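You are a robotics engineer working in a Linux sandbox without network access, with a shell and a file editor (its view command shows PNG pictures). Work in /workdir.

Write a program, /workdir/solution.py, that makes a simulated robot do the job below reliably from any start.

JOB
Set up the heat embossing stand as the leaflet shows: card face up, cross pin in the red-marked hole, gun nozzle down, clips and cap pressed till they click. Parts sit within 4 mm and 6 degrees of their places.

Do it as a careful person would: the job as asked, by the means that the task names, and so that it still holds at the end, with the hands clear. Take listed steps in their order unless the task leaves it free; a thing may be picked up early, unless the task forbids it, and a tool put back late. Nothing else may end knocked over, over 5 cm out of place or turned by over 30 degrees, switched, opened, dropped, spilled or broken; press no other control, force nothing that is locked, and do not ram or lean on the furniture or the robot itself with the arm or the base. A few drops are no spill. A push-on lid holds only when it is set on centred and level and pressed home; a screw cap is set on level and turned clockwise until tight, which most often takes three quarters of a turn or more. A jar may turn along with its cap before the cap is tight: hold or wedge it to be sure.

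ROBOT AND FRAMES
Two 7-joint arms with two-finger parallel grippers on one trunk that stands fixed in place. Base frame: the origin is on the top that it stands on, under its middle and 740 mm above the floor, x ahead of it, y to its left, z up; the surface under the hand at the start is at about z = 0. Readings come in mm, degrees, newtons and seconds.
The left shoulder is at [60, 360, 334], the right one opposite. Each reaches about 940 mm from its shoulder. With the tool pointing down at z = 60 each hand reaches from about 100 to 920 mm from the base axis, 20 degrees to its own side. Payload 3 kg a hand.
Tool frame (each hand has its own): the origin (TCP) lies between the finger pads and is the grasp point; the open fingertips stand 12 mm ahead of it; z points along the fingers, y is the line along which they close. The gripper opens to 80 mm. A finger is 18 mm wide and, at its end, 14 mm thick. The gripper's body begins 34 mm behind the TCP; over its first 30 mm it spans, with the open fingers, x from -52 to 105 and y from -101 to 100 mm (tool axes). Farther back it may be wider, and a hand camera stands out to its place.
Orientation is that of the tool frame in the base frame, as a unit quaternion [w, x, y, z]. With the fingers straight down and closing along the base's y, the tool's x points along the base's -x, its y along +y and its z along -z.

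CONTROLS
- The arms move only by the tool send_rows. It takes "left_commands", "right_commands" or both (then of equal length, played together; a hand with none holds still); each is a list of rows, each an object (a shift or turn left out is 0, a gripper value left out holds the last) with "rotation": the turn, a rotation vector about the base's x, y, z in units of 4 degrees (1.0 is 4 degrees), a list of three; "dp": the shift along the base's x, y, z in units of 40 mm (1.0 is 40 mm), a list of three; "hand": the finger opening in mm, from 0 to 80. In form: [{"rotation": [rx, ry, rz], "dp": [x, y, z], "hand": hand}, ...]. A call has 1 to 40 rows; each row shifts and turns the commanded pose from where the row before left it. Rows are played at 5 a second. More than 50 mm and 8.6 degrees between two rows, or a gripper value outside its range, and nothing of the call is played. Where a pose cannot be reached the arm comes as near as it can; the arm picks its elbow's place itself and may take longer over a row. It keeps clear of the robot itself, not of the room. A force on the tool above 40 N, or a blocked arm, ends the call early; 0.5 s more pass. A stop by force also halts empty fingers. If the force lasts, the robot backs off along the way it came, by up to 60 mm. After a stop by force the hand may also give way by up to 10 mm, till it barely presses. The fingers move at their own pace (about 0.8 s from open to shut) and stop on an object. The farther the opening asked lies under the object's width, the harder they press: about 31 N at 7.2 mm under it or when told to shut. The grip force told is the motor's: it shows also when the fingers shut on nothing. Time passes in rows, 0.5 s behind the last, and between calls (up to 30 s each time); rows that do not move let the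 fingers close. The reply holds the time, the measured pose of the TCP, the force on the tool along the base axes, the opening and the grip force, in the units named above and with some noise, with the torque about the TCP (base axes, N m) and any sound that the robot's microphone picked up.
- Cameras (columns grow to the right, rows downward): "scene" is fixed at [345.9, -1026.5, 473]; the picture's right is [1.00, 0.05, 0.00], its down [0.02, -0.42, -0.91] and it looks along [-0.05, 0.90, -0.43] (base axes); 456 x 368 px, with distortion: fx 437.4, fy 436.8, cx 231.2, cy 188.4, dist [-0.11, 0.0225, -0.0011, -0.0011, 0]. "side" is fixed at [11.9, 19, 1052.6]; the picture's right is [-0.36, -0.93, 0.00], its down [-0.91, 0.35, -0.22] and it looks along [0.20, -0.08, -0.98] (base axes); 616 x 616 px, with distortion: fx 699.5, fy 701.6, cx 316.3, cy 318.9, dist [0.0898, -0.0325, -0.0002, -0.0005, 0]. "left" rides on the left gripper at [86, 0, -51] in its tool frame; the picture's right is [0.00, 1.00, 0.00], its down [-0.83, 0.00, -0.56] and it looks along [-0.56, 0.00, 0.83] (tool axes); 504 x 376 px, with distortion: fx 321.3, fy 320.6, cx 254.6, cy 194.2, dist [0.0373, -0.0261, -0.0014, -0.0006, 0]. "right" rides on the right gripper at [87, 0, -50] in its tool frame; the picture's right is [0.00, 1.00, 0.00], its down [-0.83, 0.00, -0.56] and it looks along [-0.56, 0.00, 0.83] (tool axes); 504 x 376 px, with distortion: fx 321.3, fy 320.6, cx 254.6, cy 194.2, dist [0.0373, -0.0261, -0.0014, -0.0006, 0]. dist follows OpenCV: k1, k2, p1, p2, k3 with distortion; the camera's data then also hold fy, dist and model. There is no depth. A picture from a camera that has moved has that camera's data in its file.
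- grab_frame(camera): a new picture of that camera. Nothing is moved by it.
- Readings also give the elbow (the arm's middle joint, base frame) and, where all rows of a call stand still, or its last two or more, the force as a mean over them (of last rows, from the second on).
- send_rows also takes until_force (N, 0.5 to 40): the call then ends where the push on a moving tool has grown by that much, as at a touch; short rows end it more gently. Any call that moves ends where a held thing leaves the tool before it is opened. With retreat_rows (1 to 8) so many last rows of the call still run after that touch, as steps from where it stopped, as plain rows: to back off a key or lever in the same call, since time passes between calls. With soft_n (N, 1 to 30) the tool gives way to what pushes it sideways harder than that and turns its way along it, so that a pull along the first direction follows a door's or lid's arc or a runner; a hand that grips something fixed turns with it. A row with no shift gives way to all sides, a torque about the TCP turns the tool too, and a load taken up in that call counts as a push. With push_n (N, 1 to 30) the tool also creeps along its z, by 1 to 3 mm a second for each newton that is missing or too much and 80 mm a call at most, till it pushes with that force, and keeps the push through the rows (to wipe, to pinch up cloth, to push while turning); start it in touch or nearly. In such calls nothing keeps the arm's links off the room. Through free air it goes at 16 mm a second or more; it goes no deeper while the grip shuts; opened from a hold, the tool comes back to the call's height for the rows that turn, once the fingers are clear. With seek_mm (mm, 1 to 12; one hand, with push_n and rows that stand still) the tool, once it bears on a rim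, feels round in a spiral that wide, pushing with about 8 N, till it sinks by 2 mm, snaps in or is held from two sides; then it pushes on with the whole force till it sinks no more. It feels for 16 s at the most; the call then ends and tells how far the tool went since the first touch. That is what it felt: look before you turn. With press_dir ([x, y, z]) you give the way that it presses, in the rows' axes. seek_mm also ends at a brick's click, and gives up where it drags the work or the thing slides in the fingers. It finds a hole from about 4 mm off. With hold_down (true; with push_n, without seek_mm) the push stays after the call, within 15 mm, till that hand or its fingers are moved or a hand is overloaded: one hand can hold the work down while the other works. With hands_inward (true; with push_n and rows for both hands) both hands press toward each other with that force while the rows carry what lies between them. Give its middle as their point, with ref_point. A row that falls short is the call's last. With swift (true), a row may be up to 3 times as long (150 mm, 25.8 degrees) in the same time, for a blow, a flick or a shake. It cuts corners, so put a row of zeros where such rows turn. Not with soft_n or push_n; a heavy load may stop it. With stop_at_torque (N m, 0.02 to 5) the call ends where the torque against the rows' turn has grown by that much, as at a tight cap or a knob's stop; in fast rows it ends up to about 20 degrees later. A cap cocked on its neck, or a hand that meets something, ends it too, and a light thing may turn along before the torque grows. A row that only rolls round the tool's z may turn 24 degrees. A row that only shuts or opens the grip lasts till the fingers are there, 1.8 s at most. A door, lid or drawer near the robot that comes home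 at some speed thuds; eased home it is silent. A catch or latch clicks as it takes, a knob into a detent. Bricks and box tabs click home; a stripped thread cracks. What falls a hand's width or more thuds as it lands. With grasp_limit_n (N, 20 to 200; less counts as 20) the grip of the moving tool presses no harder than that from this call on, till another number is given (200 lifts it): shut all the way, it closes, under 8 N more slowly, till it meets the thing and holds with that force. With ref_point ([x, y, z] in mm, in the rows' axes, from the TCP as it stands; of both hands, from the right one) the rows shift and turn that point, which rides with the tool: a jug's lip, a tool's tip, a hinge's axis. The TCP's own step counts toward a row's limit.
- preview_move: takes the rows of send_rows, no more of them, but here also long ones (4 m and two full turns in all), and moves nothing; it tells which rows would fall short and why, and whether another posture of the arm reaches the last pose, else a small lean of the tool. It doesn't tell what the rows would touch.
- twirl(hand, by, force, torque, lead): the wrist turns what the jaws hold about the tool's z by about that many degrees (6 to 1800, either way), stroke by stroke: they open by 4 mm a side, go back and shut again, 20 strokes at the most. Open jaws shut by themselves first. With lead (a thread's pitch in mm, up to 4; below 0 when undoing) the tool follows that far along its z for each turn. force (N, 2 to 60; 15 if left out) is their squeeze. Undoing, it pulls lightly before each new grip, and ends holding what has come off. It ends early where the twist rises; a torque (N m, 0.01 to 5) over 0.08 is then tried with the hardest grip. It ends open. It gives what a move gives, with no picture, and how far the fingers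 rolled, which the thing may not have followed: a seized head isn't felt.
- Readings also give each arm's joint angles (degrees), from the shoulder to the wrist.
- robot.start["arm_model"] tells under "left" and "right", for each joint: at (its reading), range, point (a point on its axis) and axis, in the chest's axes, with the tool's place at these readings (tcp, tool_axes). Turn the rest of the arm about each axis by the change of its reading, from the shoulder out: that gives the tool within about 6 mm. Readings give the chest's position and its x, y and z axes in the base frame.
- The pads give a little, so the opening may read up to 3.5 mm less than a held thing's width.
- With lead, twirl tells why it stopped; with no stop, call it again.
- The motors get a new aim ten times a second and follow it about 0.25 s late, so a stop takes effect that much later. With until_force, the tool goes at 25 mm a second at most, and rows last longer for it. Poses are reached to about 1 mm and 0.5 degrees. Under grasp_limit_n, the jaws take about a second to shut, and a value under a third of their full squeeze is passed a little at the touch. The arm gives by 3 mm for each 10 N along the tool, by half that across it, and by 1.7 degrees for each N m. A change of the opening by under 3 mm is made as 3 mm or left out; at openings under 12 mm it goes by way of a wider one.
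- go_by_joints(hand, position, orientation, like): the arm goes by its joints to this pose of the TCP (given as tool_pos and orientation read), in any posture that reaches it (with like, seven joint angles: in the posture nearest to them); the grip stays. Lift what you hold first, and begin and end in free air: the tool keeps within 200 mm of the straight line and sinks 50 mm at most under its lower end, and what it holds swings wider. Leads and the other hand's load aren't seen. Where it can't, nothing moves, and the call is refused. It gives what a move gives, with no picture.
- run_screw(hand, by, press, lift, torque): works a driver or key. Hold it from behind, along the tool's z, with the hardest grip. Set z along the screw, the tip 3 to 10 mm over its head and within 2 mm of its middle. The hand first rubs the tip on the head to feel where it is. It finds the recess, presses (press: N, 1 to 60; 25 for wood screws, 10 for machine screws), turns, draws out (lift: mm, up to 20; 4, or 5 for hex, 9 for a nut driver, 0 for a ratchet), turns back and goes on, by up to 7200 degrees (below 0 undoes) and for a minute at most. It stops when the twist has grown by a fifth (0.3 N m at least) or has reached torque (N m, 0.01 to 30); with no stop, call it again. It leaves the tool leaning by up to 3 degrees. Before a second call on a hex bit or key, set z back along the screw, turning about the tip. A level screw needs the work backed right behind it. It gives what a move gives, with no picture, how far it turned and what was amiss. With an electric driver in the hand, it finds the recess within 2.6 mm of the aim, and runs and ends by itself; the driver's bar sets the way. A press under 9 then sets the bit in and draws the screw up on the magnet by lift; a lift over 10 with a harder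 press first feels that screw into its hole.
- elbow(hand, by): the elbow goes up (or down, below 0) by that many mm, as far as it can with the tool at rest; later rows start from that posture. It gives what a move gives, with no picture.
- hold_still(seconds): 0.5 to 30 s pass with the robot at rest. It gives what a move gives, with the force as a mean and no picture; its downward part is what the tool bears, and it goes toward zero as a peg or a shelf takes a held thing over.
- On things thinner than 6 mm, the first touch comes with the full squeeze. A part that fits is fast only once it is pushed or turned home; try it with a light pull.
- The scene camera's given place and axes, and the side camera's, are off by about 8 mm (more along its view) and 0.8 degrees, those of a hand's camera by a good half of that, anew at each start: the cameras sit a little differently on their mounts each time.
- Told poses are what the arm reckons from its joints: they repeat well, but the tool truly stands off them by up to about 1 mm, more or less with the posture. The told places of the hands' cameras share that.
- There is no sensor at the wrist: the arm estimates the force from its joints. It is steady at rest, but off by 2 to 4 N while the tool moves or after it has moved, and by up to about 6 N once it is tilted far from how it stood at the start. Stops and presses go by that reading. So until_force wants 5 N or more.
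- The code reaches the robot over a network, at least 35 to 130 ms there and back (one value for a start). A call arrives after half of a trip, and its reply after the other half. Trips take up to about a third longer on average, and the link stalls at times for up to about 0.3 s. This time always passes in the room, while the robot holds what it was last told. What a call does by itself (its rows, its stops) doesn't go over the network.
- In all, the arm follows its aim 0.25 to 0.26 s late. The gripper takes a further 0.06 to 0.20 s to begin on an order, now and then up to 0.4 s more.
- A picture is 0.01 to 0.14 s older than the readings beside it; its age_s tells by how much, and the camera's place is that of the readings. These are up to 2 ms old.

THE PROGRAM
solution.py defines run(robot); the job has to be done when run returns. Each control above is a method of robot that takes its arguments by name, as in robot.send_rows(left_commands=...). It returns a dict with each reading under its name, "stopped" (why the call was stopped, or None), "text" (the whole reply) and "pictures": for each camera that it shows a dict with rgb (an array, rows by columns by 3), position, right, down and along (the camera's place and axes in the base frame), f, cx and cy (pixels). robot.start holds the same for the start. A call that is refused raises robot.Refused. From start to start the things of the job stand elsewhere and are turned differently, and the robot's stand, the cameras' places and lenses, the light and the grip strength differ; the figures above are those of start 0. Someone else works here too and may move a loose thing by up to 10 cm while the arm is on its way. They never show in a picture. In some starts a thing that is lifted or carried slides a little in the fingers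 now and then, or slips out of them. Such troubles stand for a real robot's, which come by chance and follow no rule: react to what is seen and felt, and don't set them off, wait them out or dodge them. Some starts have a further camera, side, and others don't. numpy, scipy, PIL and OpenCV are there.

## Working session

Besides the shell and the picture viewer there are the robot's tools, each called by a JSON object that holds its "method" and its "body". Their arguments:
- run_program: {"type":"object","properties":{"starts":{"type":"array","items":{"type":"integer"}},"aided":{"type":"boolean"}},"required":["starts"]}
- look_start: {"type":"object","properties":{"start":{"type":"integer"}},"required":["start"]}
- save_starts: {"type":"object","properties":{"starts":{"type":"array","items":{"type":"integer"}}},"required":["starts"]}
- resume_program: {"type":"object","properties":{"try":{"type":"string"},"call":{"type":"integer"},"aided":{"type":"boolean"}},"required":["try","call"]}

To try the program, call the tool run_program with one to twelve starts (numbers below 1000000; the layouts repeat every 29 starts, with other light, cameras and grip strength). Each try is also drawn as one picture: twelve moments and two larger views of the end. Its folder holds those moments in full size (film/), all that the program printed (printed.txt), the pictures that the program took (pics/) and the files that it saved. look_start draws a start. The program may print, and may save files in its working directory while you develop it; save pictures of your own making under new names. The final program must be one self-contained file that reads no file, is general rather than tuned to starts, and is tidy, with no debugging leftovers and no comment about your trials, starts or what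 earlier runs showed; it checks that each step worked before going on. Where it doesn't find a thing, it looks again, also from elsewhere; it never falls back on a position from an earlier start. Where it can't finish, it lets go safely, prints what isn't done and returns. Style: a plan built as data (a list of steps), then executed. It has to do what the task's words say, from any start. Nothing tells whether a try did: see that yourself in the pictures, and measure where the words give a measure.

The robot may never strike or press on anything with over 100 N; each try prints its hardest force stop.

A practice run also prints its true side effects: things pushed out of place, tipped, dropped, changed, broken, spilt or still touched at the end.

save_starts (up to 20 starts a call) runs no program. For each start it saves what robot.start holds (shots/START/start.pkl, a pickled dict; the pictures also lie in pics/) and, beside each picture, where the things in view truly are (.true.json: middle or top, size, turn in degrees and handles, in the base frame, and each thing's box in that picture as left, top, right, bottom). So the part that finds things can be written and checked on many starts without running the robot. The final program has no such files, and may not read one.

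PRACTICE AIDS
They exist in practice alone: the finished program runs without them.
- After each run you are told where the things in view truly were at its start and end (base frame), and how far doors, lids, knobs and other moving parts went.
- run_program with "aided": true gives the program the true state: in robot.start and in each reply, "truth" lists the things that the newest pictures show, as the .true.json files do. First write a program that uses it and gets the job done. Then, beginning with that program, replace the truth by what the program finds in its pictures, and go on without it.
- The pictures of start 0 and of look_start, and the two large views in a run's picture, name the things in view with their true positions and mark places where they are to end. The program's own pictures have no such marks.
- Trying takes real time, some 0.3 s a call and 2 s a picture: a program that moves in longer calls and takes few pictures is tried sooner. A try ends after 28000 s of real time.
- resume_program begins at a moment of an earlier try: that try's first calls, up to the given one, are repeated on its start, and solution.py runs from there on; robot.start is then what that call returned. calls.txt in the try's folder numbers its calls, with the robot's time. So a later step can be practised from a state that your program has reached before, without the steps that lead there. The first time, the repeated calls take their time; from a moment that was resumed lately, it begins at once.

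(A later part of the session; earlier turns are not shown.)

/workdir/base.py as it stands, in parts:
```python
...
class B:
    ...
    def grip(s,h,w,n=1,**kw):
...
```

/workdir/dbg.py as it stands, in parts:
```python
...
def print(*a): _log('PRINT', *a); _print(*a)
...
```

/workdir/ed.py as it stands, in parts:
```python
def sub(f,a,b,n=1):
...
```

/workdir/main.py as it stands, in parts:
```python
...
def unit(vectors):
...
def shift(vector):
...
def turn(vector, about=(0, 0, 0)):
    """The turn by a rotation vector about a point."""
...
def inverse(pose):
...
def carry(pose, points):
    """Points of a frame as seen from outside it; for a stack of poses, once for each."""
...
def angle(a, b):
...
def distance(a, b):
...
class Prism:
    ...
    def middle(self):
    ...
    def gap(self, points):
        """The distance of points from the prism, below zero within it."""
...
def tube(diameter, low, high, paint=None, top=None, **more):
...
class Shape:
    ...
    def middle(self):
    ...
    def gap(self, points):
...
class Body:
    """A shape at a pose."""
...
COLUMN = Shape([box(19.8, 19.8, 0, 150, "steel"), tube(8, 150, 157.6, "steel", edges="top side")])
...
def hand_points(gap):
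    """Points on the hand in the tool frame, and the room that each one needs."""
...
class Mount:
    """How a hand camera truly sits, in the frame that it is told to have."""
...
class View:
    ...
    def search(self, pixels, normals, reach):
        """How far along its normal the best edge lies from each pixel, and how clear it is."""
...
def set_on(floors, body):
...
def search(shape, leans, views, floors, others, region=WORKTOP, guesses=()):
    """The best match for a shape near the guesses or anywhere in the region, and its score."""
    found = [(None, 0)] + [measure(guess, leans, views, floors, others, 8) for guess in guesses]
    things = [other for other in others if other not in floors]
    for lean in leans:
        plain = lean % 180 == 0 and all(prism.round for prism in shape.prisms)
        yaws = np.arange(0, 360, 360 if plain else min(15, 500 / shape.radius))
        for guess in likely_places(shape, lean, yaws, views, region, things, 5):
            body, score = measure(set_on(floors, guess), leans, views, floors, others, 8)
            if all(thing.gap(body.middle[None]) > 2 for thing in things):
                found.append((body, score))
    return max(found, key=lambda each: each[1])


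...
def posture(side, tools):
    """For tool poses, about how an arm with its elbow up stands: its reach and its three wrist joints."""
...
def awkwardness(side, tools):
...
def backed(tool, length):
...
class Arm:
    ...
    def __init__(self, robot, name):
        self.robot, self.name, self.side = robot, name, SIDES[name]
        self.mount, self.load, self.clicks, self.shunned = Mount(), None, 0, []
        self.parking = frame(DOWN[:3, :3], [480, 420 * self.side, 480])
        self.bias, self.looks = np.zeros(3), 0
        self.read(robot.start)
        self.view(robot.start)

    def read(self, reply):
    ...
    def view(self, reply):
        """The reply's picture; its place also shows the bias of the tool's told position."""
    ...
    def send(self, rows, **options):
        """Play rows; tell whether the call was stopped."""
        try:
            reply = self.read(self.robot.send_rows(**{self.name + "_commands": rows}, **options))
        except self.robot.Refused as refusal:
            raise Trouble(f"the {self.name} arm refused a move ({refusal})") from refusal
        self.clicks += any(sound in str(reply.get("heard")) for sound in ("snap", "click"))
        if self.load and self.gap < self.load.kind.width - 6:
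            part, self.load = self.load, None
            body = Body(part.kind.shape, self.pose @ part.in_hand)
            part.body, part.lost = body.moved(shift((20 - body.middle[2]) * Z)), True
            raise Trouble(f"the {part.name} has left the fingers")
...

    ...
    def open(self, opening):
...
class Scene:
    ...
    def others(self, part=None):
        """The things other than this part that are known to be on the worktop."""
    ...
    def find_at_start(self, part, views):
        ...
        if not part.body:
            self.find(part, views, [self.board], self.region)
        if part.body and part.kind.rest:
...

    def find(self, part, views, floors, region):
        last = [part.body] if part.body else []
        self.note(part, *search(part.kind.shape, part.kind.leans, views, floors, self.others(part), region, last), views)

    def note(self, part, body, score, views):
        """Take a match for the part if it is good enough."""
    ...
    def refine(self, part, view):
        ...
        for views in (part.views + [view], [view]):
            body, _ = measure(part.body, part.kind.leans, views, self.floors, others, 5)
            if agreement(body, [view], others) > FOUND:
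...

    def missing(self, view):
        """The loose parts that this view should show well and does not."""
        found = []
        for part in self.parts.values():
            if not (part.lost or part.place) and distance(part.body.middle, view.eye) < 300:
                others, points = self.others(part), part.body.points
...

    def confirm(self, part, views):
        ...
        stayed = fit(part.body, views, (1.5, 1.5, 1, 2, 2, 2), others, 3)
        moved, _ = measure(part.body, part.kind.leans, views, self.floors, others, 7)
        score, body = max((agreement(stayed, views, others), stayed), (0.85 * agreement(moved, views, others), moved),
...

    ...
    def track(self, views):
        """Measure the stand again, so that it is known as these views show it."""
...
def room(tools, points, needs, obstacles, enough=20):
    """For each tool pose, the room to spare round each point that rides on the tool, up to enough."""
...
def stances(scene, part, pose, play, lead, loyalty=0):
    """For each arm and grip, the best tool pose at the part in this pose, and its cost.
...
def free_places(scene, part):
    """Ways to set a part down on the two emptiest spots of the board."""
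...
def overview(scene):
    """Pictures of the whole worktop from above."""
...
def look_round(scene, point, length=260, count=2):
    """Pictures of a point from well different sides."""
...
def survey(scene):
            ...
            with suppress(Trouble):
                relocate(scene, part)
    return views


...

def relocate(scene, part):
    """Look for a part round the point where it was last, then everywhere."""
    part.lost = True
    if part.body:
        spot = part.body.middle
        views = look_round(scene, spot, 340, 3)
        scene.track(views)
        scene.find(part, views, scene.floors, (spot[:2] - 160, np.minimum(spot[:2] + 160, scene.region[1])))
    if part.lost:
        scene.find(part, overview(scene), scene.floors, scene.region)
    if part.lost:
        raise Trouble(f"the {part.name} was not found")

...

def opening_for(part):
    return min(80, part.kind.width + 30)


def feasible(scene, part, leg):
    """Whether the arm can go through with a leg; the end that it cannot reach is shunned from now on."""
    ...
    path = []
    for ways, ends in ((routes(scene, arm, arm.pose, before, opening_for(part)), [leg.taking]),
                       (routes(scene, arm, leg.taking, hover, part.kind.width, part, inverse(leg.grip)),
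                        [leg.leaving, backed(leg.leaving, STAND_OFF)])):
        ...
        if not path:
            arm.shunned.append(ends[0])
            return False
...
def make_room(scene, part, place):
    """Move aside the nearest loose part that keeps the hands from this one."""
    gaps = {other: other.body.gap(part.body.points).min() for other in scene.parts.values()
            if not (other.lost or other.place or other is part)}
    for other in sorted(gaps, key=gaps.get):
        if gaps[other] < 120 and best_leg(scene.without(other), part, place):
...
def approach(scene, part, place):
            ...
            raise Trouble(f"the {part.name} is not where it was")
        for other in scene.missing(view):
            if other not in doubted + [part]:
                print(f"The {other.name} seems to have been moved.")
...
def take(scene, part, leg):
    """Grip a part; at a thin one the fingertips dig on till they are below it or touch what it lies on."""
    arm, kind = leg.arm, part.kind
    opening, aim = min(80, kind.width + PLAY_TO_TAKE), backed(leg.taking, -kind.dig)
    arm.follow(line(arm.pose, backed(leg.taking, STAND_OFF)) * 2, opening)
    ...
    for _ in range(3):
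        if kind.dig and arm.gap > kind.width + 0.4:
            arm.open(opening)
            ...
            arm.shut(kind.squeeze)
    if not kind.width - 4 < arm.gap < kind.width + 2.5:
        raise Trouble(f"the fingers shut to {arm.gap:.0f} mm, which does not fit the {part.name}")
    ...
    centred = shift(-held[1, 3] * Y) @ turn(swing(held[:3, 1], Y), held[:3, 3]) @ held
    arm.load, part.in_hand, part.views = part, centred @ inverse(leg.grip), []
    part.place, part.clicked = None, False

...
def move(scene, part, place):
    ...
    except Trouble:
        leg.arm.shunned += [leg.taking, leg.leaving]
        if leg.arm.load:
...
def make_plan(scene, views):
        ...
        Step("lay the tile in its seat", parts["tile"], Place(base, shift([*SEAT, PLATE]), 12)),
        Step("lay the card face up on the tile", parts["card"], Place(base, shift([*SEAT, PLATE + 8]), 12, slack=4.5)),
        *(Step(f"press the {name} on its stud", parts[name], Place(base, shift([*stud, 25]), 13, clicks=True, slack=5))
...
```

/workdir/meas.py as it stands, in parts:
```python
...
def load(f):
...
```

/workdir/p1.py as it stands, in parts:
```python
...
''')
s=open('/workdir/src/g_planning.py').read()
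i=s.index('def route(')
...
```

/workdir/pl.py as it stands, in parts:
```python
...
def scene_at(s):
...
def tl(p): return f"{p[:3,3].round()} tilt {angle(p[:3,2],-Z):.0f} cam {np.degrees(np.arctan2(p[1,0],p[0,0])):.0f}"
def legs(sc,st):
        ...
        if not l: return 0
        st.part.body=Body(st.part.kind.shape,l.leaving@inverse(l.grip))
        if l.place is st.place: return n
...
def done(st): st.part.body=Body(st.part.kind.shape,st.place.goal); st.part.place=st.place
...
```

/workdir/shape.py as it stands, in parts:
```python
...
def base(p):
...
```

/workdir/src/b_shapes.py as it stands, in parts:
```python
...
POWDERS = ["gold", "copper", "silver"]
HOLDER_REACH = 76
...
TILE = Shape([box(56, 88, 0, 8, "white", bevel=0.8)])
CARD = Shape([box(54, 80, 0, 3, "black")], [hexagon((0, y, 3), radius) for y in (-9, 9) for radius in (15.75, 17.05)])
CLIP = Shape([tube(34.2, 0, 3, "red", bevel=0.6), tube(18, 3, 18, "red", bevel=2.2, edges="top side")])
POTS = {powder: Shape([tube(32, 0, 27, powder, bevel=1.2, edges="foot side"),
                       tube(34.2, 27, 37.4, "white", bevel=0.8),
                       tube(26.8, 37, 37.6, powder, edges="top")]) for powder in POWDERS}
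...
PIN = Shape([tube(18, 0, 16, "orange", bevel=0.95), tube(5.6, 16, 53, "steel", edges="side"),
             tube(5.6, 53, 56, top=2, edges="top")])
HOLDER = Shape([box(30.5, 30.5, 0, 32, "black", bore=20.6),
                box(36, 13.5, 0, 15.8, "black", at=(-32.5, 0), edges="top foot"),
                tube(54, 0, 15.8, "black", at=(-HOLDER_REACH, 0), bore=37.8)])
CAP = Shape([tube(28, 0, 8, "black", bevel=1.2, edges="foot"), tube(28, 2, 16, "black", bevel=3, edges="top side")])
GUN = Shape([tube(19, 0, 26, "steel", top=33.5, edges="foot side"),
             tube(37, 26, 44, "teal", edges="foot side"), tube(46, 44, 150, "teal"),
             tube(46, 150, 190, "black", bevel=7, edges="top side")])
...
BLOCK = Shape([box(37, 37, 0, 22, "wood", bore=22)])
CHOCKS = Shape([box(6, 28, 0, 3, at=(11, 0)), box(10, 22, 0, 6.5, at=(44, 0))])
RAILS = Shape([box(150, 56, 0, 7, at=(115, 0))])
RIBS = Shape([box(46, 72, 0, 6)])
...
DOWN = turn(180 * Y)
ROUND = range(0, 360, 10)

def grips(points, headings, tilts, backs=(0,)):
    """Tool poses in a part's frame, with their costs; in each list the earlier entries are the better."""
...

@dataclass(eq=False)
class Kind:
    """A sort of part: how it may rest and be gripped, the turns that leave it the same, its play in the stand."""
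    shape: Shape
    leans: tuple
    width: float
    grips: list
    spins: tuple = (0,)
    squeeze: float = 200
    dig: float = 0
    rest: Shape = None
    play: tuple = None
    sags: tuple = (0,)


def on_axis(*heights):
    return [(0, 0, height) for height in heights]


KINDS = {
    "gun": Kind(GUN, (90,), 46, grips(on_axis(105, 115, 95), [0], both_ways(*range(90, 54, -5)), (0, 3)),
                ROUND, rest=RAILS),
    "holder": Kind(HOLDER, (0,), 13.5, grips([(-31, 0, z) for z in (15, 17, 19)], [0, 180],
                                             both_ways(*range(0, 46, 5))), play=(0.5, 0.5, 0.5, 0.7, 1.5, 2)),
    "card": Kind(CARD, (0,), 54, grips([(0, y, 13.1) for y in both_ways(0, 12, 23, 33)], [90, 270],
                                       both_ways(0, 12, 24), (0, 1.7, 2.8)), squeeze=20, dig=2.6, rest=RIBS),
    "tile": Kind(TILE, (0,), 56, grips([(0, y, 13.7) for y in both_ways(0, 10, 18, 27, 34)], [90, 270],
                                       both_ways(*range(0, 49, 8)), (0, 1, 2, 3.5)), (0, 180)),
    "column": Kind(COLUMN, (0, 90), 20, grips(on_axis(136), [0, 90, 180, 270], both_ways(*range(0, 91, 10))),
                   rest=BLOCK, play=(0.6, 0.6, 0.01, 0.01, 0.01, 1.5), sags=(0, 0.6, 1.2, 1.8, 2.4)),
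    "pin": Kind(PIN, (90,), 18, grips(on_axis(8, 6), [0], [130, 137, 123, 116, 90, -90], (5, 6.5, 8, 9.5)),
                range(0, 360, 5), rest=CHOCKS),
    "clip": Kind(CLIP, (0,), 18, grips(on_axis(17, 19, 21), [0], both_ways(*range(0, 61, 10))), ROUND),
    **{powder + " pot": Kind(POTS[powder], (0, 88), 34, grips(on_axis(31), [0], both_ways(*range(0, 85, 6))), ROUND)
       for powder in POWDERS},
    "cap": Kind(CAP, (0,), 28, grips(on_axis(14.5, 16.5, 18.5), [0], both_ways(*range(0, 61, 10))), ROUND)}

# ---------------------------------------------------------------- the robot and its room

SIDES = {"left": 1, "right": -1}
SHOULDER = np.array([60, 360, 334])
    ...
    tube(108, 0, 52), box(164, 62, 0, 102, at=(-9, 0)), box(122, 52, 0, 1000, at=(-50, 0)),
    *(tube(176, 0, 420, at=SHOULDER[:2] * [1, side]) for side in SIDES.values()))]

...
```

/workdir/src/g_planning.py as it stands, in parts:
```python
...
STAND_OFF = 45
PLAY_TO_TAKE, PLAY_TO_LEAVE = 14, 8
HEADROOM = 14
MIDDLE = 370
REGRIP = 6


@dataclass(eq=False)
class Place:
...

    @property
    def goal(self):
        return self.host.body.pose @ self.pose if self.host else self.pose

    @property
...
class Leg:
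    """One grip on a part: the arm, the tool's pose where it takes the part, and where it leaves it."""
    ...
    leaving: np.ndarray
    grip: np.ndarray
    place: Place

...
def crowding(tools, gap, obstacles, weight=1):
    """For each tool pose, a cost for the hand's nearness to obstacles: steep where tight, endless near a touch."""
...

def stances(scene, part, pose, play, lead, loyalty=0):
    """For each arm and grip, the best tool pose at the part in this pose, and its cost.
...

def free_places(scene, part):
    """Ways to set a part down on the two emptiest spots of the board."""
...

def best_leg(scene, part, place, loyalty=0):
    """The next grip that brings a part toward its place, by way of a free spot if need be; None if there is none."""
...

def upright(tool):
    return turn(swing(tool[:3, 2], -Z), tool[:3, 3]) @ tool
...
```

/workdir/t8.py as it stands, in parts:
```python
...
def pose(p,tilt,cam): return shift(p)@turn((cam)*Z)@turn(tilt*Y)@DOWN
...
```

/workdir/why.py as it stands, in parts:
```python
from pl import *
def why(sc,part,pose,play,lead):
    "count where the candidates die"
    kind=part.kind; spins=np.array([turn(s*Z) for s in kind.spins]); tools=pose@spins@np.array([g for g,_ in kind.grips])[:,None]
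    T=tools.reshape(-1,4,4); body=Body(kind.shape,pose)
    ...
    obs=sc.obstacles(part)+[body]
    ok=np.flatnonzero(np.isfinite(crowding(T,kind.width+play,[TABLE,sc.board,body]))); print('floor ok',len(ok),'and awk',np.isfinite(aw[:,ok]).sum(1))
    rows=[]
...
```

View /workdir/v/s.png

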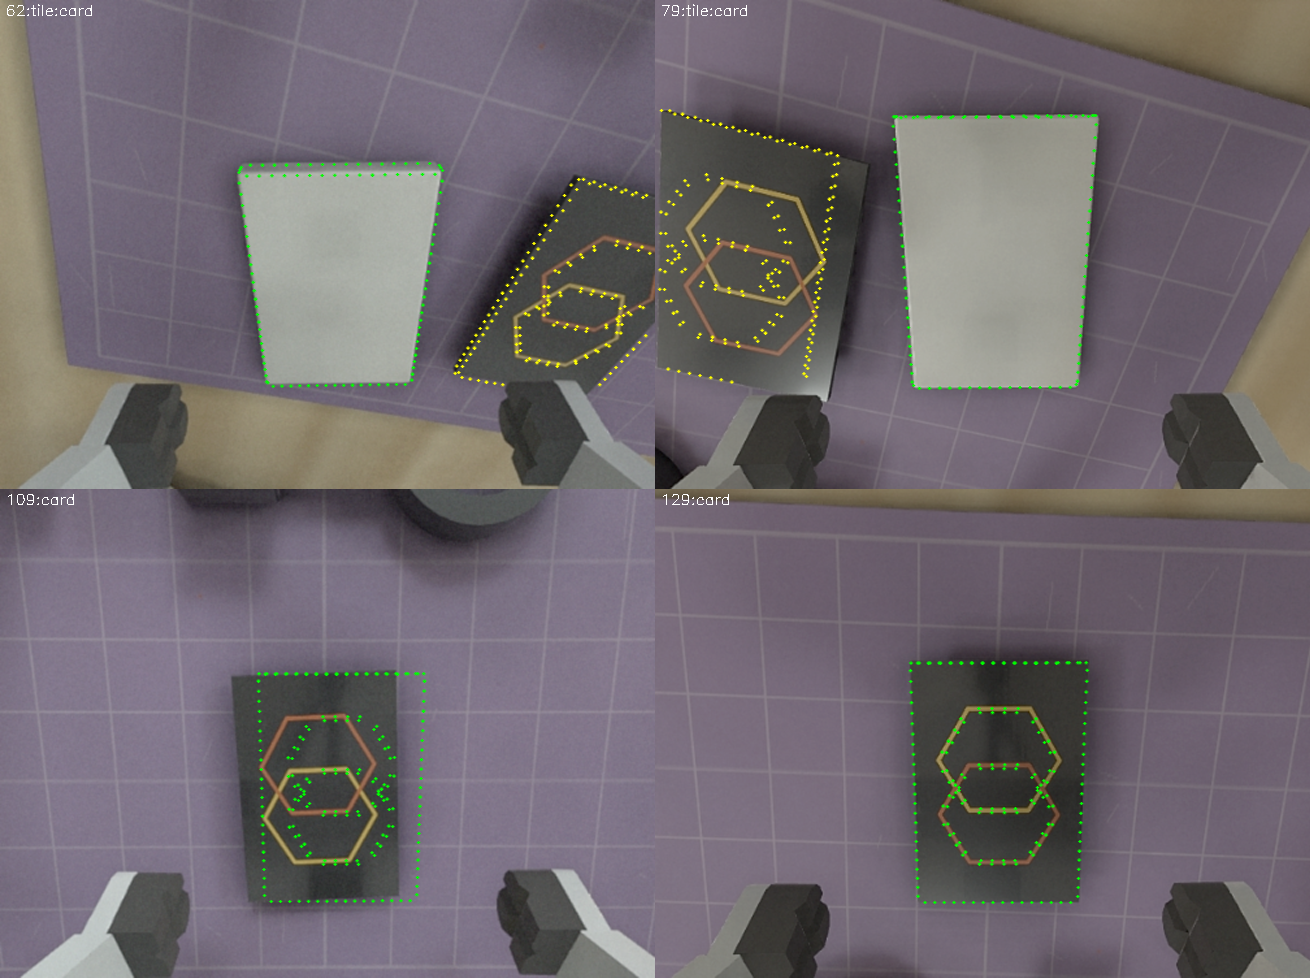

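```bash
cd /workdir && cat > t12.py <<'E'
from dev import *
import re,collections
D=pickle.load(open(glob.glob('runs/038_start24/**/prev.pkl',recursive=True)[0],'rb'))
S=[];cnt=collections.Counter()
for side,tg,p0,p1,n,tx in D:
    m=re.search(r'fall short: row ([\d, ]+) \(row \d+: ([^;]*); short by ([\d.]+) mm and ([\d.]+)',tx)
    if not m: cnt[tg,'ok']+=1; continue
    if m[1].strip()!=str(n): cnt[tg,'early',m[2][:40]]+=1; continue
    cnt[tg,m[2][:50]]+=1
    d=float(m[3]); p=shift(unit(p0[:3,3]-p1[:3,3])*d)@p1
    S.append((side,tg,p,m[2],float(m[4])))
for k,v in sorted(cnt.items()): print(k,v)
pickle.dump(S,open('/tmp/S.pkl','wb'))
for tg in ('other','post','own'):
    sel=[s for s in S if s[1]==tg and 'body' in s[3]]
    g=[]
    for side,_,p,_,_ in sel:
        pts,needs=hand_points(80); w=carry(p,pts); gaps=np.min([b.gap(w) for b in ROOM[2:]],0); i=np.argmin(gaps)
        c={'other':[60,-360*side],'post':[0,0],'own':[60,360*side]}[tg]
        g.append((gaps[i],*pts[i],distance(p[:2,3],c),distance(carry(p,-110*Z)[:2],c),angle(p[:3,2],-Z),p[2,3]))
    g=np.array(g); print(tg,len(g)); 
    if len(g): print(np.percentile(g,[5,25,50,75,95],axis=0).round())
E
python3 t12.py
```

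```text
('other', 'early', 'joint 6 at its end (1 is at the shoulder') 2
('other', 'early', "the arm would meet the robot's body") 64
('other', 'joint 1, 2 at its end (1 is at the shoulder)') 1
('other', 'joint 5 at its end (1 is at the shoulder)') 1
('other', 'the arm would meet the other arm') 14
('other', "the arm would meet the robot's body") 235
('own', 'early', "the arm would meet the robot's body") 14
('own', 'joint 4 at its end (1 is at the shoulder)') 70
('own', 'joint 4, 6 at its end (1 is at the shoulder)') 2
('own', 'joint 4, 6, 7 at its end (1 is at the shoulder)') 1
('own', 'joint 4, 7 at its end (1 is at the shoulder)') 6
('own', "the arm would meet the robot's body") 87
('post', 'early', "the arm would meet the robot's body") 5
('post', 'joint 5 at its end (1 is at the shoulder)') 1
('post', 'ok') 20
('post', 'the arm would meet the other arm') 1
('post', "the arm would meet the robot's body") 101
other 235
[[ -19.  -53. -102.  -95.  135.  161.    3.   18.]
 [   9.  -33.  -93.  -60.  154.  179.   14.   18.]
 [  13.  -16.    8.  -48.  178.  198.   25.   25.]
 [  16.   24.   93.  -35.  199.  215.   39.   45.]
 [  19.  108.  102.   12.  244.  296.   52.   70.]]
post 101
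[[ -29.  -47. -102.  -85.   67.   85.    4.   18.]
 [ -22.   -9.  -50.  -48.   82.  107.   14.   18.]
 [ -18.    5.   -5.  -35.   95.  132.   28.   45.]
 [  -9.   24.   43.   12.  118.  148.   43.   70.]
 [  -0.  100.   79.   12.  149.  166.   53.   70.]]
own 87
[[ -19.  -49. -102. -103.  133.  180.    3.   18.]
 [   9.  -16.  -93.  -60.  156.  204.   22.   18.]
 [  13.    9.    0.  -48.  188.  213.   35.   25.]
 [  18.   29.   93.  -35.  206.  222.   46.   45.]
 [  46.  108.  102.   12.  259.  306.   54.   70.]]
```

```bash
cd /workdir && cat > t13.py <<'E'
from dev import *
from scipy.optimize import minimize
S=pickle.load(open('/tmp/S.pkl','rb'))
sel=[s for s in S if s[1]!='post' and 'body' in s[3] and s[4]<1]
pts,needs=hand_points(80); W=[]
for side,tg,p,_,_ in sel:
    sg=-side if tg=='other' else side
    W.append((carry(p,pts)-[60,360*sg,0])*[1,sg,1])
W=np.array(W); palm=(needs==6); fing=needs<4; wr=needs>6
def model(q,W=W):
    # cone + offset
    r=np.hypot(W[...,0]-q[0],W[...,1])-np.interp(W[...,2],[0,50,100,150,200,300],q[1:7])
    r=r+np.where(wr,q[7],0)+np.where(fing,q[8],0)
    return r.min(1),r.argmin(1)
f=lambda q:np.sum(np.log1p((model(q)[0]/3)**2))
q=np.array([0,100,100,100,90,80,70,0,0.])
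for _ in range(3): q=minimize(f,q,method='Powell').x
print(q.round(1)); e,i=model(q); print(np.percentile(e,[2,5,10,25,50,75,90,95,98]).round(1)); 
for k in np.argsort(e)[list(range(8))+list(range(-14,0))]: print(sel[k][1],round(e[k]),pts[i[k]].round(),W[k,i[k]].round(),round(angle(sel[k][2][:3,2],-Z)))
E
python3 t13.py
```

```text
[  0.1  91.3 101.5 100.1  98.3  93.   70.   -7.8  -5.5]
[ -9.   -6.2  -4.5  -2.1   0.3   3.7   7.7  79.5 142.4]
own -12 [-33. -93. -85.] [ 86.  15. 129.] 22
own -11 [108.  -8. -48.] [ 85.  15. 159.] 27
other -10 [ 33. -93. -60.] [ 88. -24.  76.] 4
other -10 [-33.  93. -60.] [ -1. -90. 103.] 21
other -9 [ 33.  93. -85.] [ 71. -56. 104.] 5
other -9 [-33.  93. -60.] [ 49. -79.  51.] 26
other -9 [ 33.  93. -60.] [ 88. -22. 118.] 8
other -9 [-33.  93. -60.] [ -7. -91. 102.] 11
own 96 [-53.  10. -46.] [ 104. -166.   97.] 9
own 100 [ -24. -102.  -60.] [  20. -200.   85.] 5
other 105 [-16. 102. -35.] [  42. -200.  131.] 30
other 107 [ -16. -102.  -35.] [  27. -207.   59.] 34
other 120 [-24. 102. -60.] [  15. -219.  128.] 20
other 135 [108.   8. -48.] [  32. -233.   90.] 39
other 142 [-33. -93. -85.] [ 109. -216.  116.] 50
own 142 [  16. -102.  -35.] [  38. -240.  100.] 39
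other 148 [-33. -93. -60.] [  59. -241.  109.] 5
other 155 [-33.  93. -60.] [  74. -242.  152.] 52
other 158 [ -53.  -15. -110.] [  52. -260.  124.] 21
own 174 [108.  -8. -48.] [  11. -271.  164.] 39
other 182 [-33. -93. -60.] [ 114. -255.  157.] 21
other 196 [-53. -10. -46.] [  40. -293.   99.] 28
```

```bash
cd /workdir && cat > t14.py <<'E'
from why import *
sc,plan=scene_at(7)
for st in plan:
    if 'column' in st.part.name: break
    done(st)
p=st.part
p.body=set_on(sc.floors,Body(COLUMN,shift([300,150,0])@turn(30*Z)@turn(90*Y)@shift(-COLUMN.middle)))
a=stances(sc,p,p.body.pose,14,20*Z); b=stances(sc,p,st.place.goal,8,35*Z)
for i,(g,c) in enumerate(p.kind.grips):
    if np.isfinite(a[0][:,i]).any(): print(i,a[0][:,i].round(1),b[0][:,i].round(1),tl(b[1][0,i]),b[1][0,i][:3,2],[np.round(posture(s,b[1][0,i])) for s in (1,-1)])
fp=free_places(sc,p); print([(f.pose[:3,3].round(),round(angle(f.pose[:3,2],Z))) for f in fp])
print(legs(sc,st))
E
python3 t14.py; grep -E " (pin|holder|gun|cap) .* 0 \[" /tmp/mc1.txt | awk '$5==0' | cut -c1-130 | head -40
```

```text
[(array([ 330., -491.,    9.]), 0), (array([ 330., -491.,    9.]), 0), (array([ 330., -491.,    9.]), 0), (array([ 330., -491.,    9.]), 0), (array([ 330., -491.,    9.]), 0), (array([ 330., -491.,    9.]), 0), (array([ 330., -491.,    9.]), 0), (array([ 330., -491.,    9.]), 0), (array([ 252., -491.,   19.]), 90), (array([ 275., -546.,   19.]), 90), (array([ 330., -569.,   19.]), 90), (array([ 386., -546.,   19.]), 90), (array([ 409., -491.,   19.]), 90), (array([ 386., -435.,   19.]), 90), (array([ 330., -412.,   19.]), 90), (array([ 275., -435.,   19.]), 90), (array([ 270., -341.,    9.]), 0), (array([ 270., -341.,    9.]), 0), (array([ 270., -341.,    9.]), 0), (array([ 270., -341.,    9.]), 0), (array([ 270.,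 -341.,    9.]), 0), (array([ 270., -341.,    9.]), 0), (array([ 270., -341.,    9.]), 0), (array([ 270., -341.,    9.]), 0), (array([ 191., -341.,   19.]), 90), (array([ 214., -396.,   19.]), 90), (array([ 270., -419.,   19.]), 90), (array([ 326., -396.,   19.]), 90), (array([ 349., -341.,   19.]), 90), (array([ 326., -285.,   19.]), 90), (array([ 270., -262.,   19.]), 90), (array([ 214., -285.,   19.]), 90)]
0
0 pin moved 90 0 [ 387. -385.   18.] [   6. -184.] ROOM by gun
0 pin drop 90 0 [ 435. -209.   32.] [54. -8.] base:-0 card*:44 tile*:43 column*:7 copper pot*:58 silver pot*:33
0 pin drop 90 0 [ 349. -345.   18.] [ -32. -144.] base:15 gun:55 gold pot*:28 copper pot*:42
0 holder moved 0 0 [373. -90.  39.] [ -8. 111.] base:-0 card*:0 tile*:-0 column*:22 pin*:55 second clip*:6
0 holder drop 0 0 [ 412. -122.   39.] [32. 79.] base:-0 card*:0 tile*:-0 column*:8 pin*:53 first clip*:37 second clip*:27
1 holder drop 0 0 [408.  12.  39.] [-22. 112.] base:-0 card*:10 tile*:6 column*:55 second clip*:2
1 gun moved 90 0 [ 537. -316.   32.] [ 107. -216.] base:13 silver pot*:34
2 pin drop 90 0 [ 441. -247.   18.] [  12. -147.] base:7 gun:18 gold pot*:42 copper pot*:20 silver pot*:46
3 pin moved 90 0 [ 453. -292.   18.] [  22. -192.] ROOM by gun
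3 pin drop 90 0 [ 482. -136.   32.] [ 51. -36.] base:-0 card*:31 tile*:29 column*:33 first clip*:38 copper pot*:50 silver pot*:17
3 pin drop 90 0 [ 415. -237.   18.] [ -16. -136.] base:14 gun:43 gold pot*:31 copper pot*:27 silver pot*:42
4 pin moved 90 0 [ 440. -244.   18.] [  10. -193.] gun:10
4 pin drop 90 0 [ 425. -220.   18.] [  -5. -170.] base:26 gun:40 gold pot*:50 copper pot*:39
4 pin drop 90 0 [486. -58.  32.] [56. -8.] base:0 card*:35 tile*:33 column*:20 first clip*:42 copper pot*:56 silver pot*:50
5 pin drop 90 0 [415. -85.  32.] [ 34. -35.] base:-0 card*:20 tile*:19 column*:31 first clip*:30 copper pot*:30 silver pot*:10
6 pin drop 90 0 [ 455. -153.   31.] [ 26. -52.] base:0 card*:43 tile*:39 first clip*:24 gold pot*:43 copper pot*:17 silver pot*:8
6 pin drop 90 0 [ 437. -157.   31.] [  8. -57.] base:0 card*:48 tile*:44 first clip*:20 gold pot*:25 copper pot*:11 silver pot*:9
7 pin drop 90 0 [ 455. -282.   18.] [  26. -132.] base:6 gun:27 gold pot*:51 copper pot*:29 silver pot*:19
7 pin drop 90 0 [ 420. -288.   18.] [ -10. -138.] base:11 gun:39 gold pot*:39 copper pot*:25 silver pot*:36
7 holder drop 0 0 [411. -43.  39.] [-19. 107.] base:-0 card*:0 tile*:-0 column*:25 pin*:57 second clip*:2
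7 gun drop 90 0 [ 474. -288.   32.] [  44. -138.] base:1 gold pot*:32 copper pot*:18 silver pot*:13
8 pin drop 90 0 [ 470. -106.   32.] [39. -5.] base:-0 card*:11 tile*:10 column*:23 first clip*:24 copper pot*:52 silver pot*:57
9 cap drop 0 0 [ 447. -175.   31.] [16. 25.] base:0 card*:3 tile*:2 column*:8 first clip*:31 second clip*:46
10 pin drop 90 0 [ 454. -231.   18.] [  24. -130.] base:2 gun:28 gold pot*:41 copper pot*:15 silver pot*:29
10 pin drop 90 0 [ 448. -117.   32.] [ 18. -17.] base:0 card*:19 tile*:16 column*:18 first clip*:16 gold pot*:52 copper pot*:27 si
11 pin drop 90 0 [ 437. -247.   18.] [   7. -147.] base:5 gun:27 gold pot*:39 copper pot*:18 silver pot*:46
11 holder drop 0 0 [428.   3.  39.] [ -1. 103.] base:-0 card*:8 tile*:6 column*:22 second clip*:2
12 pin drop 90 0 [ 479. -256.   32.] [ 48. -56.] base:-0 first clip*:53 gold pot*:58 copper pot*:12 silver pot*:9
12 holder drop 0 0 [437. -96.  39.] [  6. 104.] base:-0 card*:7 tile*:6 column*:13 second clip*:7
12 cap drop 0 0 [ 452. -196.   31.] [21.  4.] base:-0 card*:8 tile*:7 column*:14 first clip*:22
13 holder drop 0 0 [432. 103.  38.] [  2. 103.] base:-0 card*:12 tile*:10 column*:9 pin*:52 second clip*:2
13 holder drop 0 0 [374. 115.  38.] [-56. 114.] base:-0 card*:4 tile*:0 second clip*:8
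13 gun drop 90 0 [ 469. -139.   32.] [  40. -140.] base:4 gold pot*:23 copper pot*:13 silver pot*:16
14 pin moved 90 0 [ 444. -286.   18.] [  14. -135.] base:7 gun:27 gold pot*:36 copper pot*:21 silver pot*:36
14 gun moved 90 0 [ 538. -343.   32.] [ 107. -192.] base:18 silver pot*:34
15 pin drop 90 0 [ 428. -238.   18.] [  -1. -138.] base:13 gun:42 gold pot*:41 copper pot*:31 silver pot*:33
16 pin drop 90 0 [ 424. -298.   18.] [  -7. -198.] ROOM by gun
16 pin drop 90 0 [ 454. -122.   31.] [ 24. -22.] base:-0 card*:23 tile*:19 column*:28 first clip*:13 gold pot*:55 copper pot*:36 s
17 pin drop 90 0 [470. -98.  32.] [ 41. -49.] base:0 card*:39 tile*:35 first clip*:30 copper pot*:27 silver pot*:9
17 pin drop 90 0 [453. -74.  32.] [ 23. -24.] base:0 card*:4 tile*:0 column*:47 first clip*:11 copper pot*:40 silver pot*:24
```

```bash
cd /workdir && cp -r src src_037 && cat ed.py && python3 - <<'E'
from ed import sub
import re
s=open('src/b_shapes.py').read()
a=s.index('def grips(points'); b=s.index('# ---------------------------------------------------------------- the robot and its room')
new='''@dataclass(eq=False)
class Grip:
    """A tool pose in a part's frame, the part's width between the fingers there, and what it costs."""
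    pose: np.ndarray
    width: float
    cost: float

    @cached_property
    def in_hand(self):
        return inverse(self.pose)


def across(width, points, tilts, backs=(0,), headings=(0,)):
    """Grips that close across a part's z, tilted from it and drawn back; earlier entries of a list are better."""
    return [Grip(shift(point) @ turn(heading * Z) @ turn(tilt * Y) @ DOWN @ shift(-back * Z), width,
                 0.25 * first + 0.3 * second + 0.015 * abs(abs(tilt) - tilts[0]))
            for first, point in enumerate(points) for second, back in enumerate(backs)
            for tilt in tilts for heading in headings]


def end_to_end(length, backs=(0,)):
    """Grips that close on the two ends of a round part."""
    return [Grip(shift(length / 2 * Z) @ turn(roll * X) @ shift(-back * Z), length, 1 + 0.3 * rank)
            for rank, back in enumerate(backs) for roll in (90, -90)]


def both_ways(*tilts):
    return [sign * tilt for tilt in tilts for sign in (1, -1)[:1 + (tilt != 0)]]


def on_axis(*heights):
    return [(0, 0, height) for height in heights]


@dataclass(eq=False)
class Kind:
    """A sort of part.

    It rests at one of its leans, at first perhaps on a rest, and looks the same after any of its spins.
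    Its spare grips serve where the usual ones have no room. In the stand it has some play and may sag.
    """
    shape: Shape
    leans: tuple
    grips: list
    spares: list = ()
    spins: tuple = (0,)
    squeeze: float = 200
    dig: float = 0
    rest: Shape = None
    play: tuple = None
    sags: tuple = (0,)


SQUARE = range(0, 360, 90)
SIDEWAYS = both_ways(90, 78, 102, 66, 114, 54, 126)
KINDS = {
    "gun": Kind(
        GUN, (90,), across(46, on_axis(105, 115, 95), both_ways(*range(90, 54, -5)), (0, 3)),
        across(46, on_axis(80, 135, 60, 160), SIDEWAYS, (0, 6)), ROUND, rest=RAILS),
    "holder": Kind(
        HOLDER, (0,), across(13.5, [(-31, 0, z) for z in (15, 17, 19)], both_ways(*range(0, 46, 5)), (0,), (0, 180)),
        across(30.5, on_axis(28, 35), both_ways(0, 15, 30, 45), (0,), SQUARE)
        + across(54, [(-HOLDER_REACH, 0, z) for z in (16, 20)], both_ways(0, 20, 40), (0,), range(0, 360, 20)),
        play=(0.5, 0.5, 0.5, 0.7, 1.5, 2)),
    "card": Kind(
        CARD, (0,), [grip for tilt, back in ((0, 0), (12, 1.7), (24, 2.8)) for grip in across(
            54, [(0, y, 13.1) for y in both_ways(0, 12, 23, 33)], both_ways(tilt), (back,), (90, 270))],
        squeeze=20, dig=2.6, rest=RIBS),
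    "tile": Kind(
        TILE, (0,), across(56, [(0, y, 13.7) for y in both_ways(0, 10, 18, 27, 34)], both_ways(*range(0, 49, 8)),
                           (0, 1, 2, 3.5), (90, 270)), spins=(0, 180)),
    "column": Kind(
        COLUMN, (0, 90), across(20, on_axis(136), both_ways(*range(0, 91, 10)), (0,), SQUARE),
        across(20, on_axis(136, 110, 80, 50, 20), SIDEWAYS + both_ways(44), (4, 7), SQUARE),
        rest=BLOCK, play=(0.6, 0.6, 0.01, 0.01, 0.01, 1.5), sags=(0, 0.6, 1.2, 1.8, 2.4)),
    "pin": Kind(
        PIN, (90,), across(18, on_axis(8, 6), [130, 137, 123, 116, 90, -90], (5, 6.5, 8, 9.5)),
        across(18, on_axis(8, 3, 13), SIDEWAYS, (7, 10)), range(0, 360, 5), rest=CHOCKS),
    "clip": Kind(
        CLIP, (0,), across(18, on_axis(17, 19, 21), both_ways(*range(0, 61, 10))), spins=ROUND),
    **{powder + " pot": Kind(
        POTS[powder], (0, 88), across(34, on_axis(31), both_ways(*range(0, 85, 6))),
        across(32, on_axis(14), SIDEWAYS, (0, 6)) + end_to_end(37.6, (0, 8)), ROUND) for powder in POWDERS},
    "cap": Kind(
        CAP, (0,), across(28, on_axis(14.5, 16.5, 18.5), both_ways(*range(0, 61, 10))), spins=ROUND)}

'''
s=s[:a]+new+s[b:]
s=s.replace('tube(176, 0, 420','tube(204, 0, 420')
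open('src/b_shapes.py','w').write(s)
E
```

```text
def sub(f,a,b,n=1):
    f='/workdir/src/'+[x for x in __import__('os').listdir('/workdir/src') if x.startswith(f)][0]
    s=open(f).read(); assert a in s,(f,a); assert n!=1 or s.count(a)==1,('many',f,a); open(f,'w').write(s.replace(a,b))
```

```bash
cd /workdir && python3 - <<'E'
from ed import sub
sub('b','''def across(width, points, tilts, backs=(0,), headings=(0,)):''','''def across(width, points, tilts, backs=(0,), headings=(0,), cost=0):''')
sub('b','''                 0.25 * first + 0.3 * second''','''                 cost + 0.25 * first + 0.3 * second''')
sub('b','''both_ways(tilt), (back,), (90, 270))],''','''both_ways(tilt), (back,), (90, 270), tilt / 25)],''')
s=open('src/g_planning.py').read()
a=s.index('def stances('); b=s.index('def free_places')
s=s[:a]+'''def stances(scene, part, grips, pose, play, lead, loyalty=0):
    """For each arm and grip, the cost of the best tool pose at the part in this pose, and that tool pose.

    The hand must have room there, on its way off along the fingers, and where it is led in from; it should
    keep a wider berth of loose parts. Loyalty is the rebate for a pose that the hand already stands before.
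    """
    spins = np.array([turn(spin * Z) for spin in part.kind.spins])
    tools = pose @ spins @ np.array([grip.pose for grip in grips])[:, None]
    widths = np.array([[grip.width] for grip in grips])
    costs = np.array([awkwardness(arm.side, tools) for arm in scene.arms])
    for cost, arm in zip(costs, scene.arms):
        for other, extra in [(backed(arm.pose, -STAND_OFF), -loyalty)] + arm.shunned:
            cost += extra * np.exp(-np.square((tools - other) / [0.5, 0.5, 0.5, 60]).sum((-1, -2)))
    around = scene.obstacles(part)
    everything = around + [Body(part.kind.shape, pose)]
    checks = [(tools, play, everything, 1, np.inf),
              (backed(tools, STAND_OFF / 2), play, everything, 0, np.inf),
              (backed(tools, STAND_OFF), play, everything, 0, np.inf),
              (shift(lead) @ tools, play, around, 0.3, np.inf),
              (tools, play + BERTH, [other.body for other in scene.loose(part)], 0, 2.5)]
    for width, (moved, opening, obstacles, weight, most) in itertools.product(np.unique(widths), checks):
        usable = np.isfinite(costs).any(0) & (widths == width)
        costs[:, usable] += np.minimum(crowding(moved[usable], width + opening, obstacles, weight), most)
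    return costs.min(2), tools[np.arange(len(tools)), np.argmin(costs, 2)]


'''+s[b:]
a=s.index('def best_leg('); b=s.index('def upright')
s=s[:a]+'''def best_leg(scene, part, place, loyalty=0, spares=()):
    """The next grip that brings a part toward its place, by way of free spots if need be; None if there is none."""
    grips = [*part.kind.grips, *spares]

    def leaving(place):
        return stances(scene, part, grips, place.goal, PLAY_TO_LEAVE, -place.travel * place.direction)

    def joint(a, b):
        return a[0] + b[0] + [grip.cost for grip in grips]

    start, end = stances(scene, part, grips, part.body.pose, PLAY_TO_TAKE, 20 * Z, loyalty), leaving(place)
    options = [(joint(start, end), end, place)]
    if options[0][0].min() > REGRIP + start[0].min():
        spots = {spot: leaving(spot) for spot in free_places(scene, part)}
        last = {spot: joint(there, end).min() + REGRIP for spot, there in spots.items()}
        for spot, there in spots.items():
            rest = min([last[spot]] + [joint(there, spots[other]).min() + REGRIP + last[other] for other in spots])
            options.append((joint(start, there) + rest, there, spot))
    costs, there, place_next = min(options, key=lambda option: option[0].min())
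    if costs.min() > TIGHT and part.kind.spares and not spares:
        return best_leg(scene, part, place, loyalty, part.kind.spares)
    if np.isinf(costs.min()):
        return None
    index = np.unravel_index(np.argmin(costs), costs.shape)
    return Leg(scene.arms[index[0]], start[1][index], there[1][index], grips[index[1]], place_next)


'''+s[b:]
s=s.replace("PLAY_TO_TAKE, PLAY_TO_LEAVE = 14, 8","PLAY_TO_TAKE, PLAY_TO_LEAVE = 12, 8\nBERTH = 8").replace("REGRIP = 6\n","REGRIP = 6\nTIGHT = 20\n").replace("    grip: np.ndarray\n","    grip: Grip\n")
open('src/g_planning.py','w').write(s)

sub('f','''    @property
    def floors(self):
        return [self.board, self.base.body]
''','''    def floors(self, part):
        """The level things that this part may rest on."""
        laid = [self.parts[name] for name in ("tile", "card")]
        return [self.board, self.base.body] + [each.body for each in laid if each.place and each is not part]

    def loose(self, part):
        """The other parts that lie about."""
        return [each for each in self.parts.values() if not (each.lost or each.place or each is part)]
''')
sub('f','views, self.floors, others, 5)','views, self.floors(part), others, 5)')
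sub('f','views, self.floors, others, 7)','views, self.floors(part), others, 7)')
sub('f','''    def find(self, part, views, floors, region):
        last = [part.body] if part.body else []
        self.note(part, *search(part.kind.shape, part.kind.leans, views, floors, self.others(part), region, last), views)
''','''    def find(self, part, views, region, guesses=()):
        body, score = search(part.kind.shape, part.kind.leans, views, self.floors(part), self.others(part), region,
                             guesses)
        self.note(part, body, score, views)
''')
sub('f','self.find(part, views, [self.board], self.region)','self.find(part, views, self.region)')
sub('f','''        for part in self.parts.values():
            if not (part.lost or part.place) and distance(part.body.middle, view.eye) < 300:''','''        for part in self.loose(besides):
            if distance(part.body.middle, view.eye) < 300:''')
sub('f','''    def missing(self, view):
        """The loose parts that''','''    def missing(self, view, besides):
        """The other loose parts that''')
sub('d','''            if all(thing.gap(body.middle[None]) > 2 for thing in things):''','''            if all(other.gap(body.points).min() > -4 for other in others):''')
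sub('e','''self.mount, self.load, self.clicks, self.shunned = Mount(), None, 0, []''','''self.mount, self.load, self.span, self.clicks, self.shunned = Mount(), None, 0, 0, []''')
sub('e','self.gap < self.load.kind.width - 6','self.gap < self.span - 6')
sub('h','''def relocate(scene, part):
    """Look for a part round the point where it was last, then everywhere."""
    part.lost = True
    if part.body:
        spot = part.body.middle
        views = look_round(scene, spot, 340, 3)
        scene.track(views)
        scene.find(part, views, scene.floors, (spot[:2] - 160, np.minimum(spot[:2] + 160, scene.region[1])))
    if part.lost:
        scene.find(part, overview(scene), scene.floors, scene.region)
''','''def relocate(scene, part, place=None):
    """Look for a part round the point where it was last, and in the place it was bound for; then everywhere."""
    part.lost = True
    guesses = [Body(part.kind.shape, place.goal)] if place else []
    if part.body:
        spot = part.body.middle
        views = look_round(scene, spot, 340, 3)
        scene.track(views)
        scene.find(part, views, (spot[:2] - 160, np.minimum(spot[:2] + 160, scene.region[1])), guesses + [part.body])
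    if part.lost:
        scene.find(part, overview(scene), scene.region, guesses)
''')
sub('h','''def opening_for(part):
    return min(80, part.kind.width + 30)


''','''def opening_for(leg):
    return min(80, leg.grip.width + 30)


''')
sub('h','before, opening_for(part))','before, opening_for(leg))',2)
sub('h','hover, part.kind.width, part, inverse(leg.grip))','hover, leg.grip.width, part, leg.grip.in_hand)')
sub('h','arm.shunned.append(ends[0])','arm.shunned.append((ends[0], 15))')
sub('h','''    gaps = {other: other.body.gap(part.body.points).min() for other in scene.parts.values()
            if not (other.lost or other.place or other is part)}
''','''    gaps = {other: other.body.gap(part.body.points).min() for other in scene.loose(part)}
''')
sub('h','''        for other in scene.missing(view):
            if other not in doubted + [part]:''','''        for other in scene.missing(view, part):
            if other not in doubted:''')
sub('h','''    arm, kind = leg.arm, part.kind
    opening, aim = min(80, kind.width + PLAY_TO_TAKE)''','''    arm, kind, width = leg.arm, part.kind, leg.grip.width
    opening, aim = min(80, width + PLAY_TO_TAKE)''')
sub('h','arm.gap > kind.width + 0.4','arm.gap > width + 0.4')
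sub('h','kind.width - 4 < arm.gap < kind.width + 2.5','width - 4 < arm.gap < width + 2.5')
sub('h','''    arm.load, part.in_hand, part.views = part, centred @ inverse(leg.grip), []
    part.place, part.clicked = None, False''','''    arm.load, arm.span = part, width
    part.in_hand, part.views, part.place, part.clicked = centred @ leg.grip.in_hand, [], None, False''')
sub('h','inverse(leg.grip)','leg.grip.in_hand',2)
sub('h','leg.arm.shunned += [leg.taking, leg.leaving]','leg.arm.shunned += [(leg.taking, 3), (leg.leaving, 3)]')
sub('i','relocate(scene, part)','relocate(scene, part, place)')
sub('i','PLATE + 8]), 12, slack=4.5)','PLATE + 8]), 12, slack=5.5)')
E
sed -i 's/inverse(l.grip)/l.grip.in_hand/' pl.py; sed -i 's/sc.floors,/sc.floors(p),/g' mc.py; sed -i 's/_wrap(Scene, .find., lambda r, s, p, \*a:/_wrap(Scene, "find", lambda r, s, p, *a:/' dbg.py
(python3 pl.py 0 1 2 3 4 5 6 7 8 9 10 11 12 13 14 > /tmp/p1.txt 2>&1 & sleep 1; python3 pl.py 15 16 17 18 19 20 21 22 23 24 25 26 27 28 > /tmp/p2.txt 2>&1; wait); cat /tmp/p1.txt /tmp/p2.txt
```

```text
0  silver pot:2 pin:2 14s
1  pin:2 11s
2  pin:2 11s
3  pin:2 11s
4  pin:2 11s
5  pin:2 10s
6  gold pot:2 pin:2 13s
7  pin:2 11s
8  copper pot:2 pin:2 12s
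9  pin:2 11s
10  copper pot:2 pin:2 12s
11  pin:2 12s
12  copper pot:2 pin:2 14s
13  pin:2 10s
14  pin:2 11s
15  pin:2 11s
16  pin:2 11s
17  silver pot:2 pin:2 13s
18  pin:2 11s
19  copper pot:2 silver pot:2 pin:2 14s
20  pin:2 11s
21  pin:2 12s
22  gold pot:2 pin:2 14s
23  pin:2 11s
24  second clip:0 pin:2 10s
25  gold pot:2 pin:2 12s
26  silver pot:2 pin:2 12s
27  pin:2 10s
28  pin:2 10s
```

```bash
cd /workdir && grep -c "leg pin.*STAGE" runs/037_start*/log.txt | tr '\n' ' '; grep "leg pin" runs/037_start2[01]/log.txt | cut -d: -f2 | cut -c1-140; python3 - <<'E'
s=open('why.py').read()
s=s.replace("def why(sc,part,pose,play,lead):","def why(sc,part,pose,play,lead):\n    G=[*part.kind.grips,*part.kind.spares]; W=np.repeat([g.width for g in G],len(part.kind.spins))").replace("[g for g,_ in kind.grips]","[g.pose for g in G]").replace("crowding(T,kind.width+play","crowding(T,W[0]+play").replace("kind.width+play","W[i]+play")
open('why.py','w').write(s)
E
python3 why.py 24 "second clip"
```

```text
runs/037_start18/log.txt:0 runs/037_start19/log.txt:0 runs/037_start20/log.txt:2 runs/037_start21/log.txt:2 runs/037_start22/log.txt:0 runs/037_start23/log.txt:2 runs/037_start24/log.txt:0 runs/037_start25/log.txt:2 runs/037_start26/log.txt:2 runs/037_start27/log.txt:2 runs/037_start28/log.txt:2 [306 395] leg pin left [355. -259. 26.] tilt 5 cam 89 -> [459. 241. 26.] tilt 5 cam 135 STAGE 1.8s
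[315 410] leg pin left [355. -259. 26.] tilt 5 cam 90 -> [459. 241. 26.] tilt 5 cam 135 STAGE 1.9s
[332 435] leg pin left [460. 237. 24.] tilt 27 cam 135 -> [429. -44. 118.] tilt 26 cam 88 1.9s
[338 441] leg pin left [459. 239. 25.] tilt 26 cam 136 -> [429. -43. 117.] tilt 26 cam 88 0.5s
[322 429] leg pin left [404. -308. 26.] tilt 5 cam 89 -> [494. 185. 26.] tilt 5 cam 90 STAGE 1.8s
[330 443] leg pin left [404. -308. 26.] tilt 5 cam 89 -> [494. 185. 26.] tilt 5 cam 90 STAGE 1.9s
[347 467] leg pin left [494. 180. 25.] tilt 27 cam 90 -> [476. -95. 118.] tilt 30 cam 97 0.4s
[353 471] leg pin left [494. 182. 25.] tilt 26 cam 90 -> [477. -94. 117.] tilt 30 cam 97 0.4s
second clip [163.46 280.54  15.77] [-0.46 -0.    0.89] [0.89 0.04 0.46]
cands 1404 awk ok [ 74 285]
floor ok 654 and awk [  0 135]
[160. 281.  23.] tilt 14 cam 156 [inf  3.] ['wall5'] [array([118.,  21.,  -5.,  81.]), array([528.,   3.,  13., 149.])]
[160. 281.  23.] tilt 9 cam 165 [inf 2.8] ['wall5'] [array([113.,  15., -13.,  80.]), array([542.,   4.,  21., 139.])]
[160. 281.  23.] tilt 23 cam -41 [inf 2.7] ['wall5'] [array([131.,  30.,   8., -99.]), array([508.,   5.,  -2.,  -8.])]
[160. 281.  23.] tilt 18 cam -32 [inf 2.4] ['wall5'] [array([124.,  26.,   2., -99.]), array([517.,   0.,   5., -20.])]
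[160. 281.  23.] tilt 14 cam -24 [inf 2.1] ['wall5'] [array([118.,  21.,  -5., -99.]), array([528.,   3.,  13., -31.])]
[160. 281.  23.] tilt 9 cam -15 [inf 2.1] ['wall5'] [array([ 113.,   15.,  -13., -100.]), array([542.,   4.,  21., -41.])]
[160. 281.  23.] tilt 13 cam -178 [inf 2.5] ['wall5'] [array([118.,  17.,  -6.,  68.]), array([582.,  14.,  41., 114.])]
[160. 281.  23.] tilt 24 cam 151 [inf  3.] ['wall5'] [array([149.,  16.,  14.,  75.]), array([510.,  17.,   2., 145.])]
[160. 281.  23.] tilt 20 cam 158 [inf 2.5] ['wall5'] [array([139.,  10.,   9.,  74.]), array([524.,  18.,  12., 136.])]
[160. 281.  23.] tilt 16 cam 166 [inf 2.3] ['wall5'] [array([131.,   3.,   4.,  72.]), array([541.,  18.,  22., 128.])]
[160. 281.  23.] tilt 13 cam 174 [inf 2.3] ['wall5'] [array([123.,   6.,  -2.,  70.]), array([561.,  16.,  32., 121.])]
[160. 281.  23.] tilt 29 cam -37 [inf 2.9] ['wall5'] [array([ 158.,   21.,   20., -104.]), array([500.,  13.,  -9., -24.])]
```

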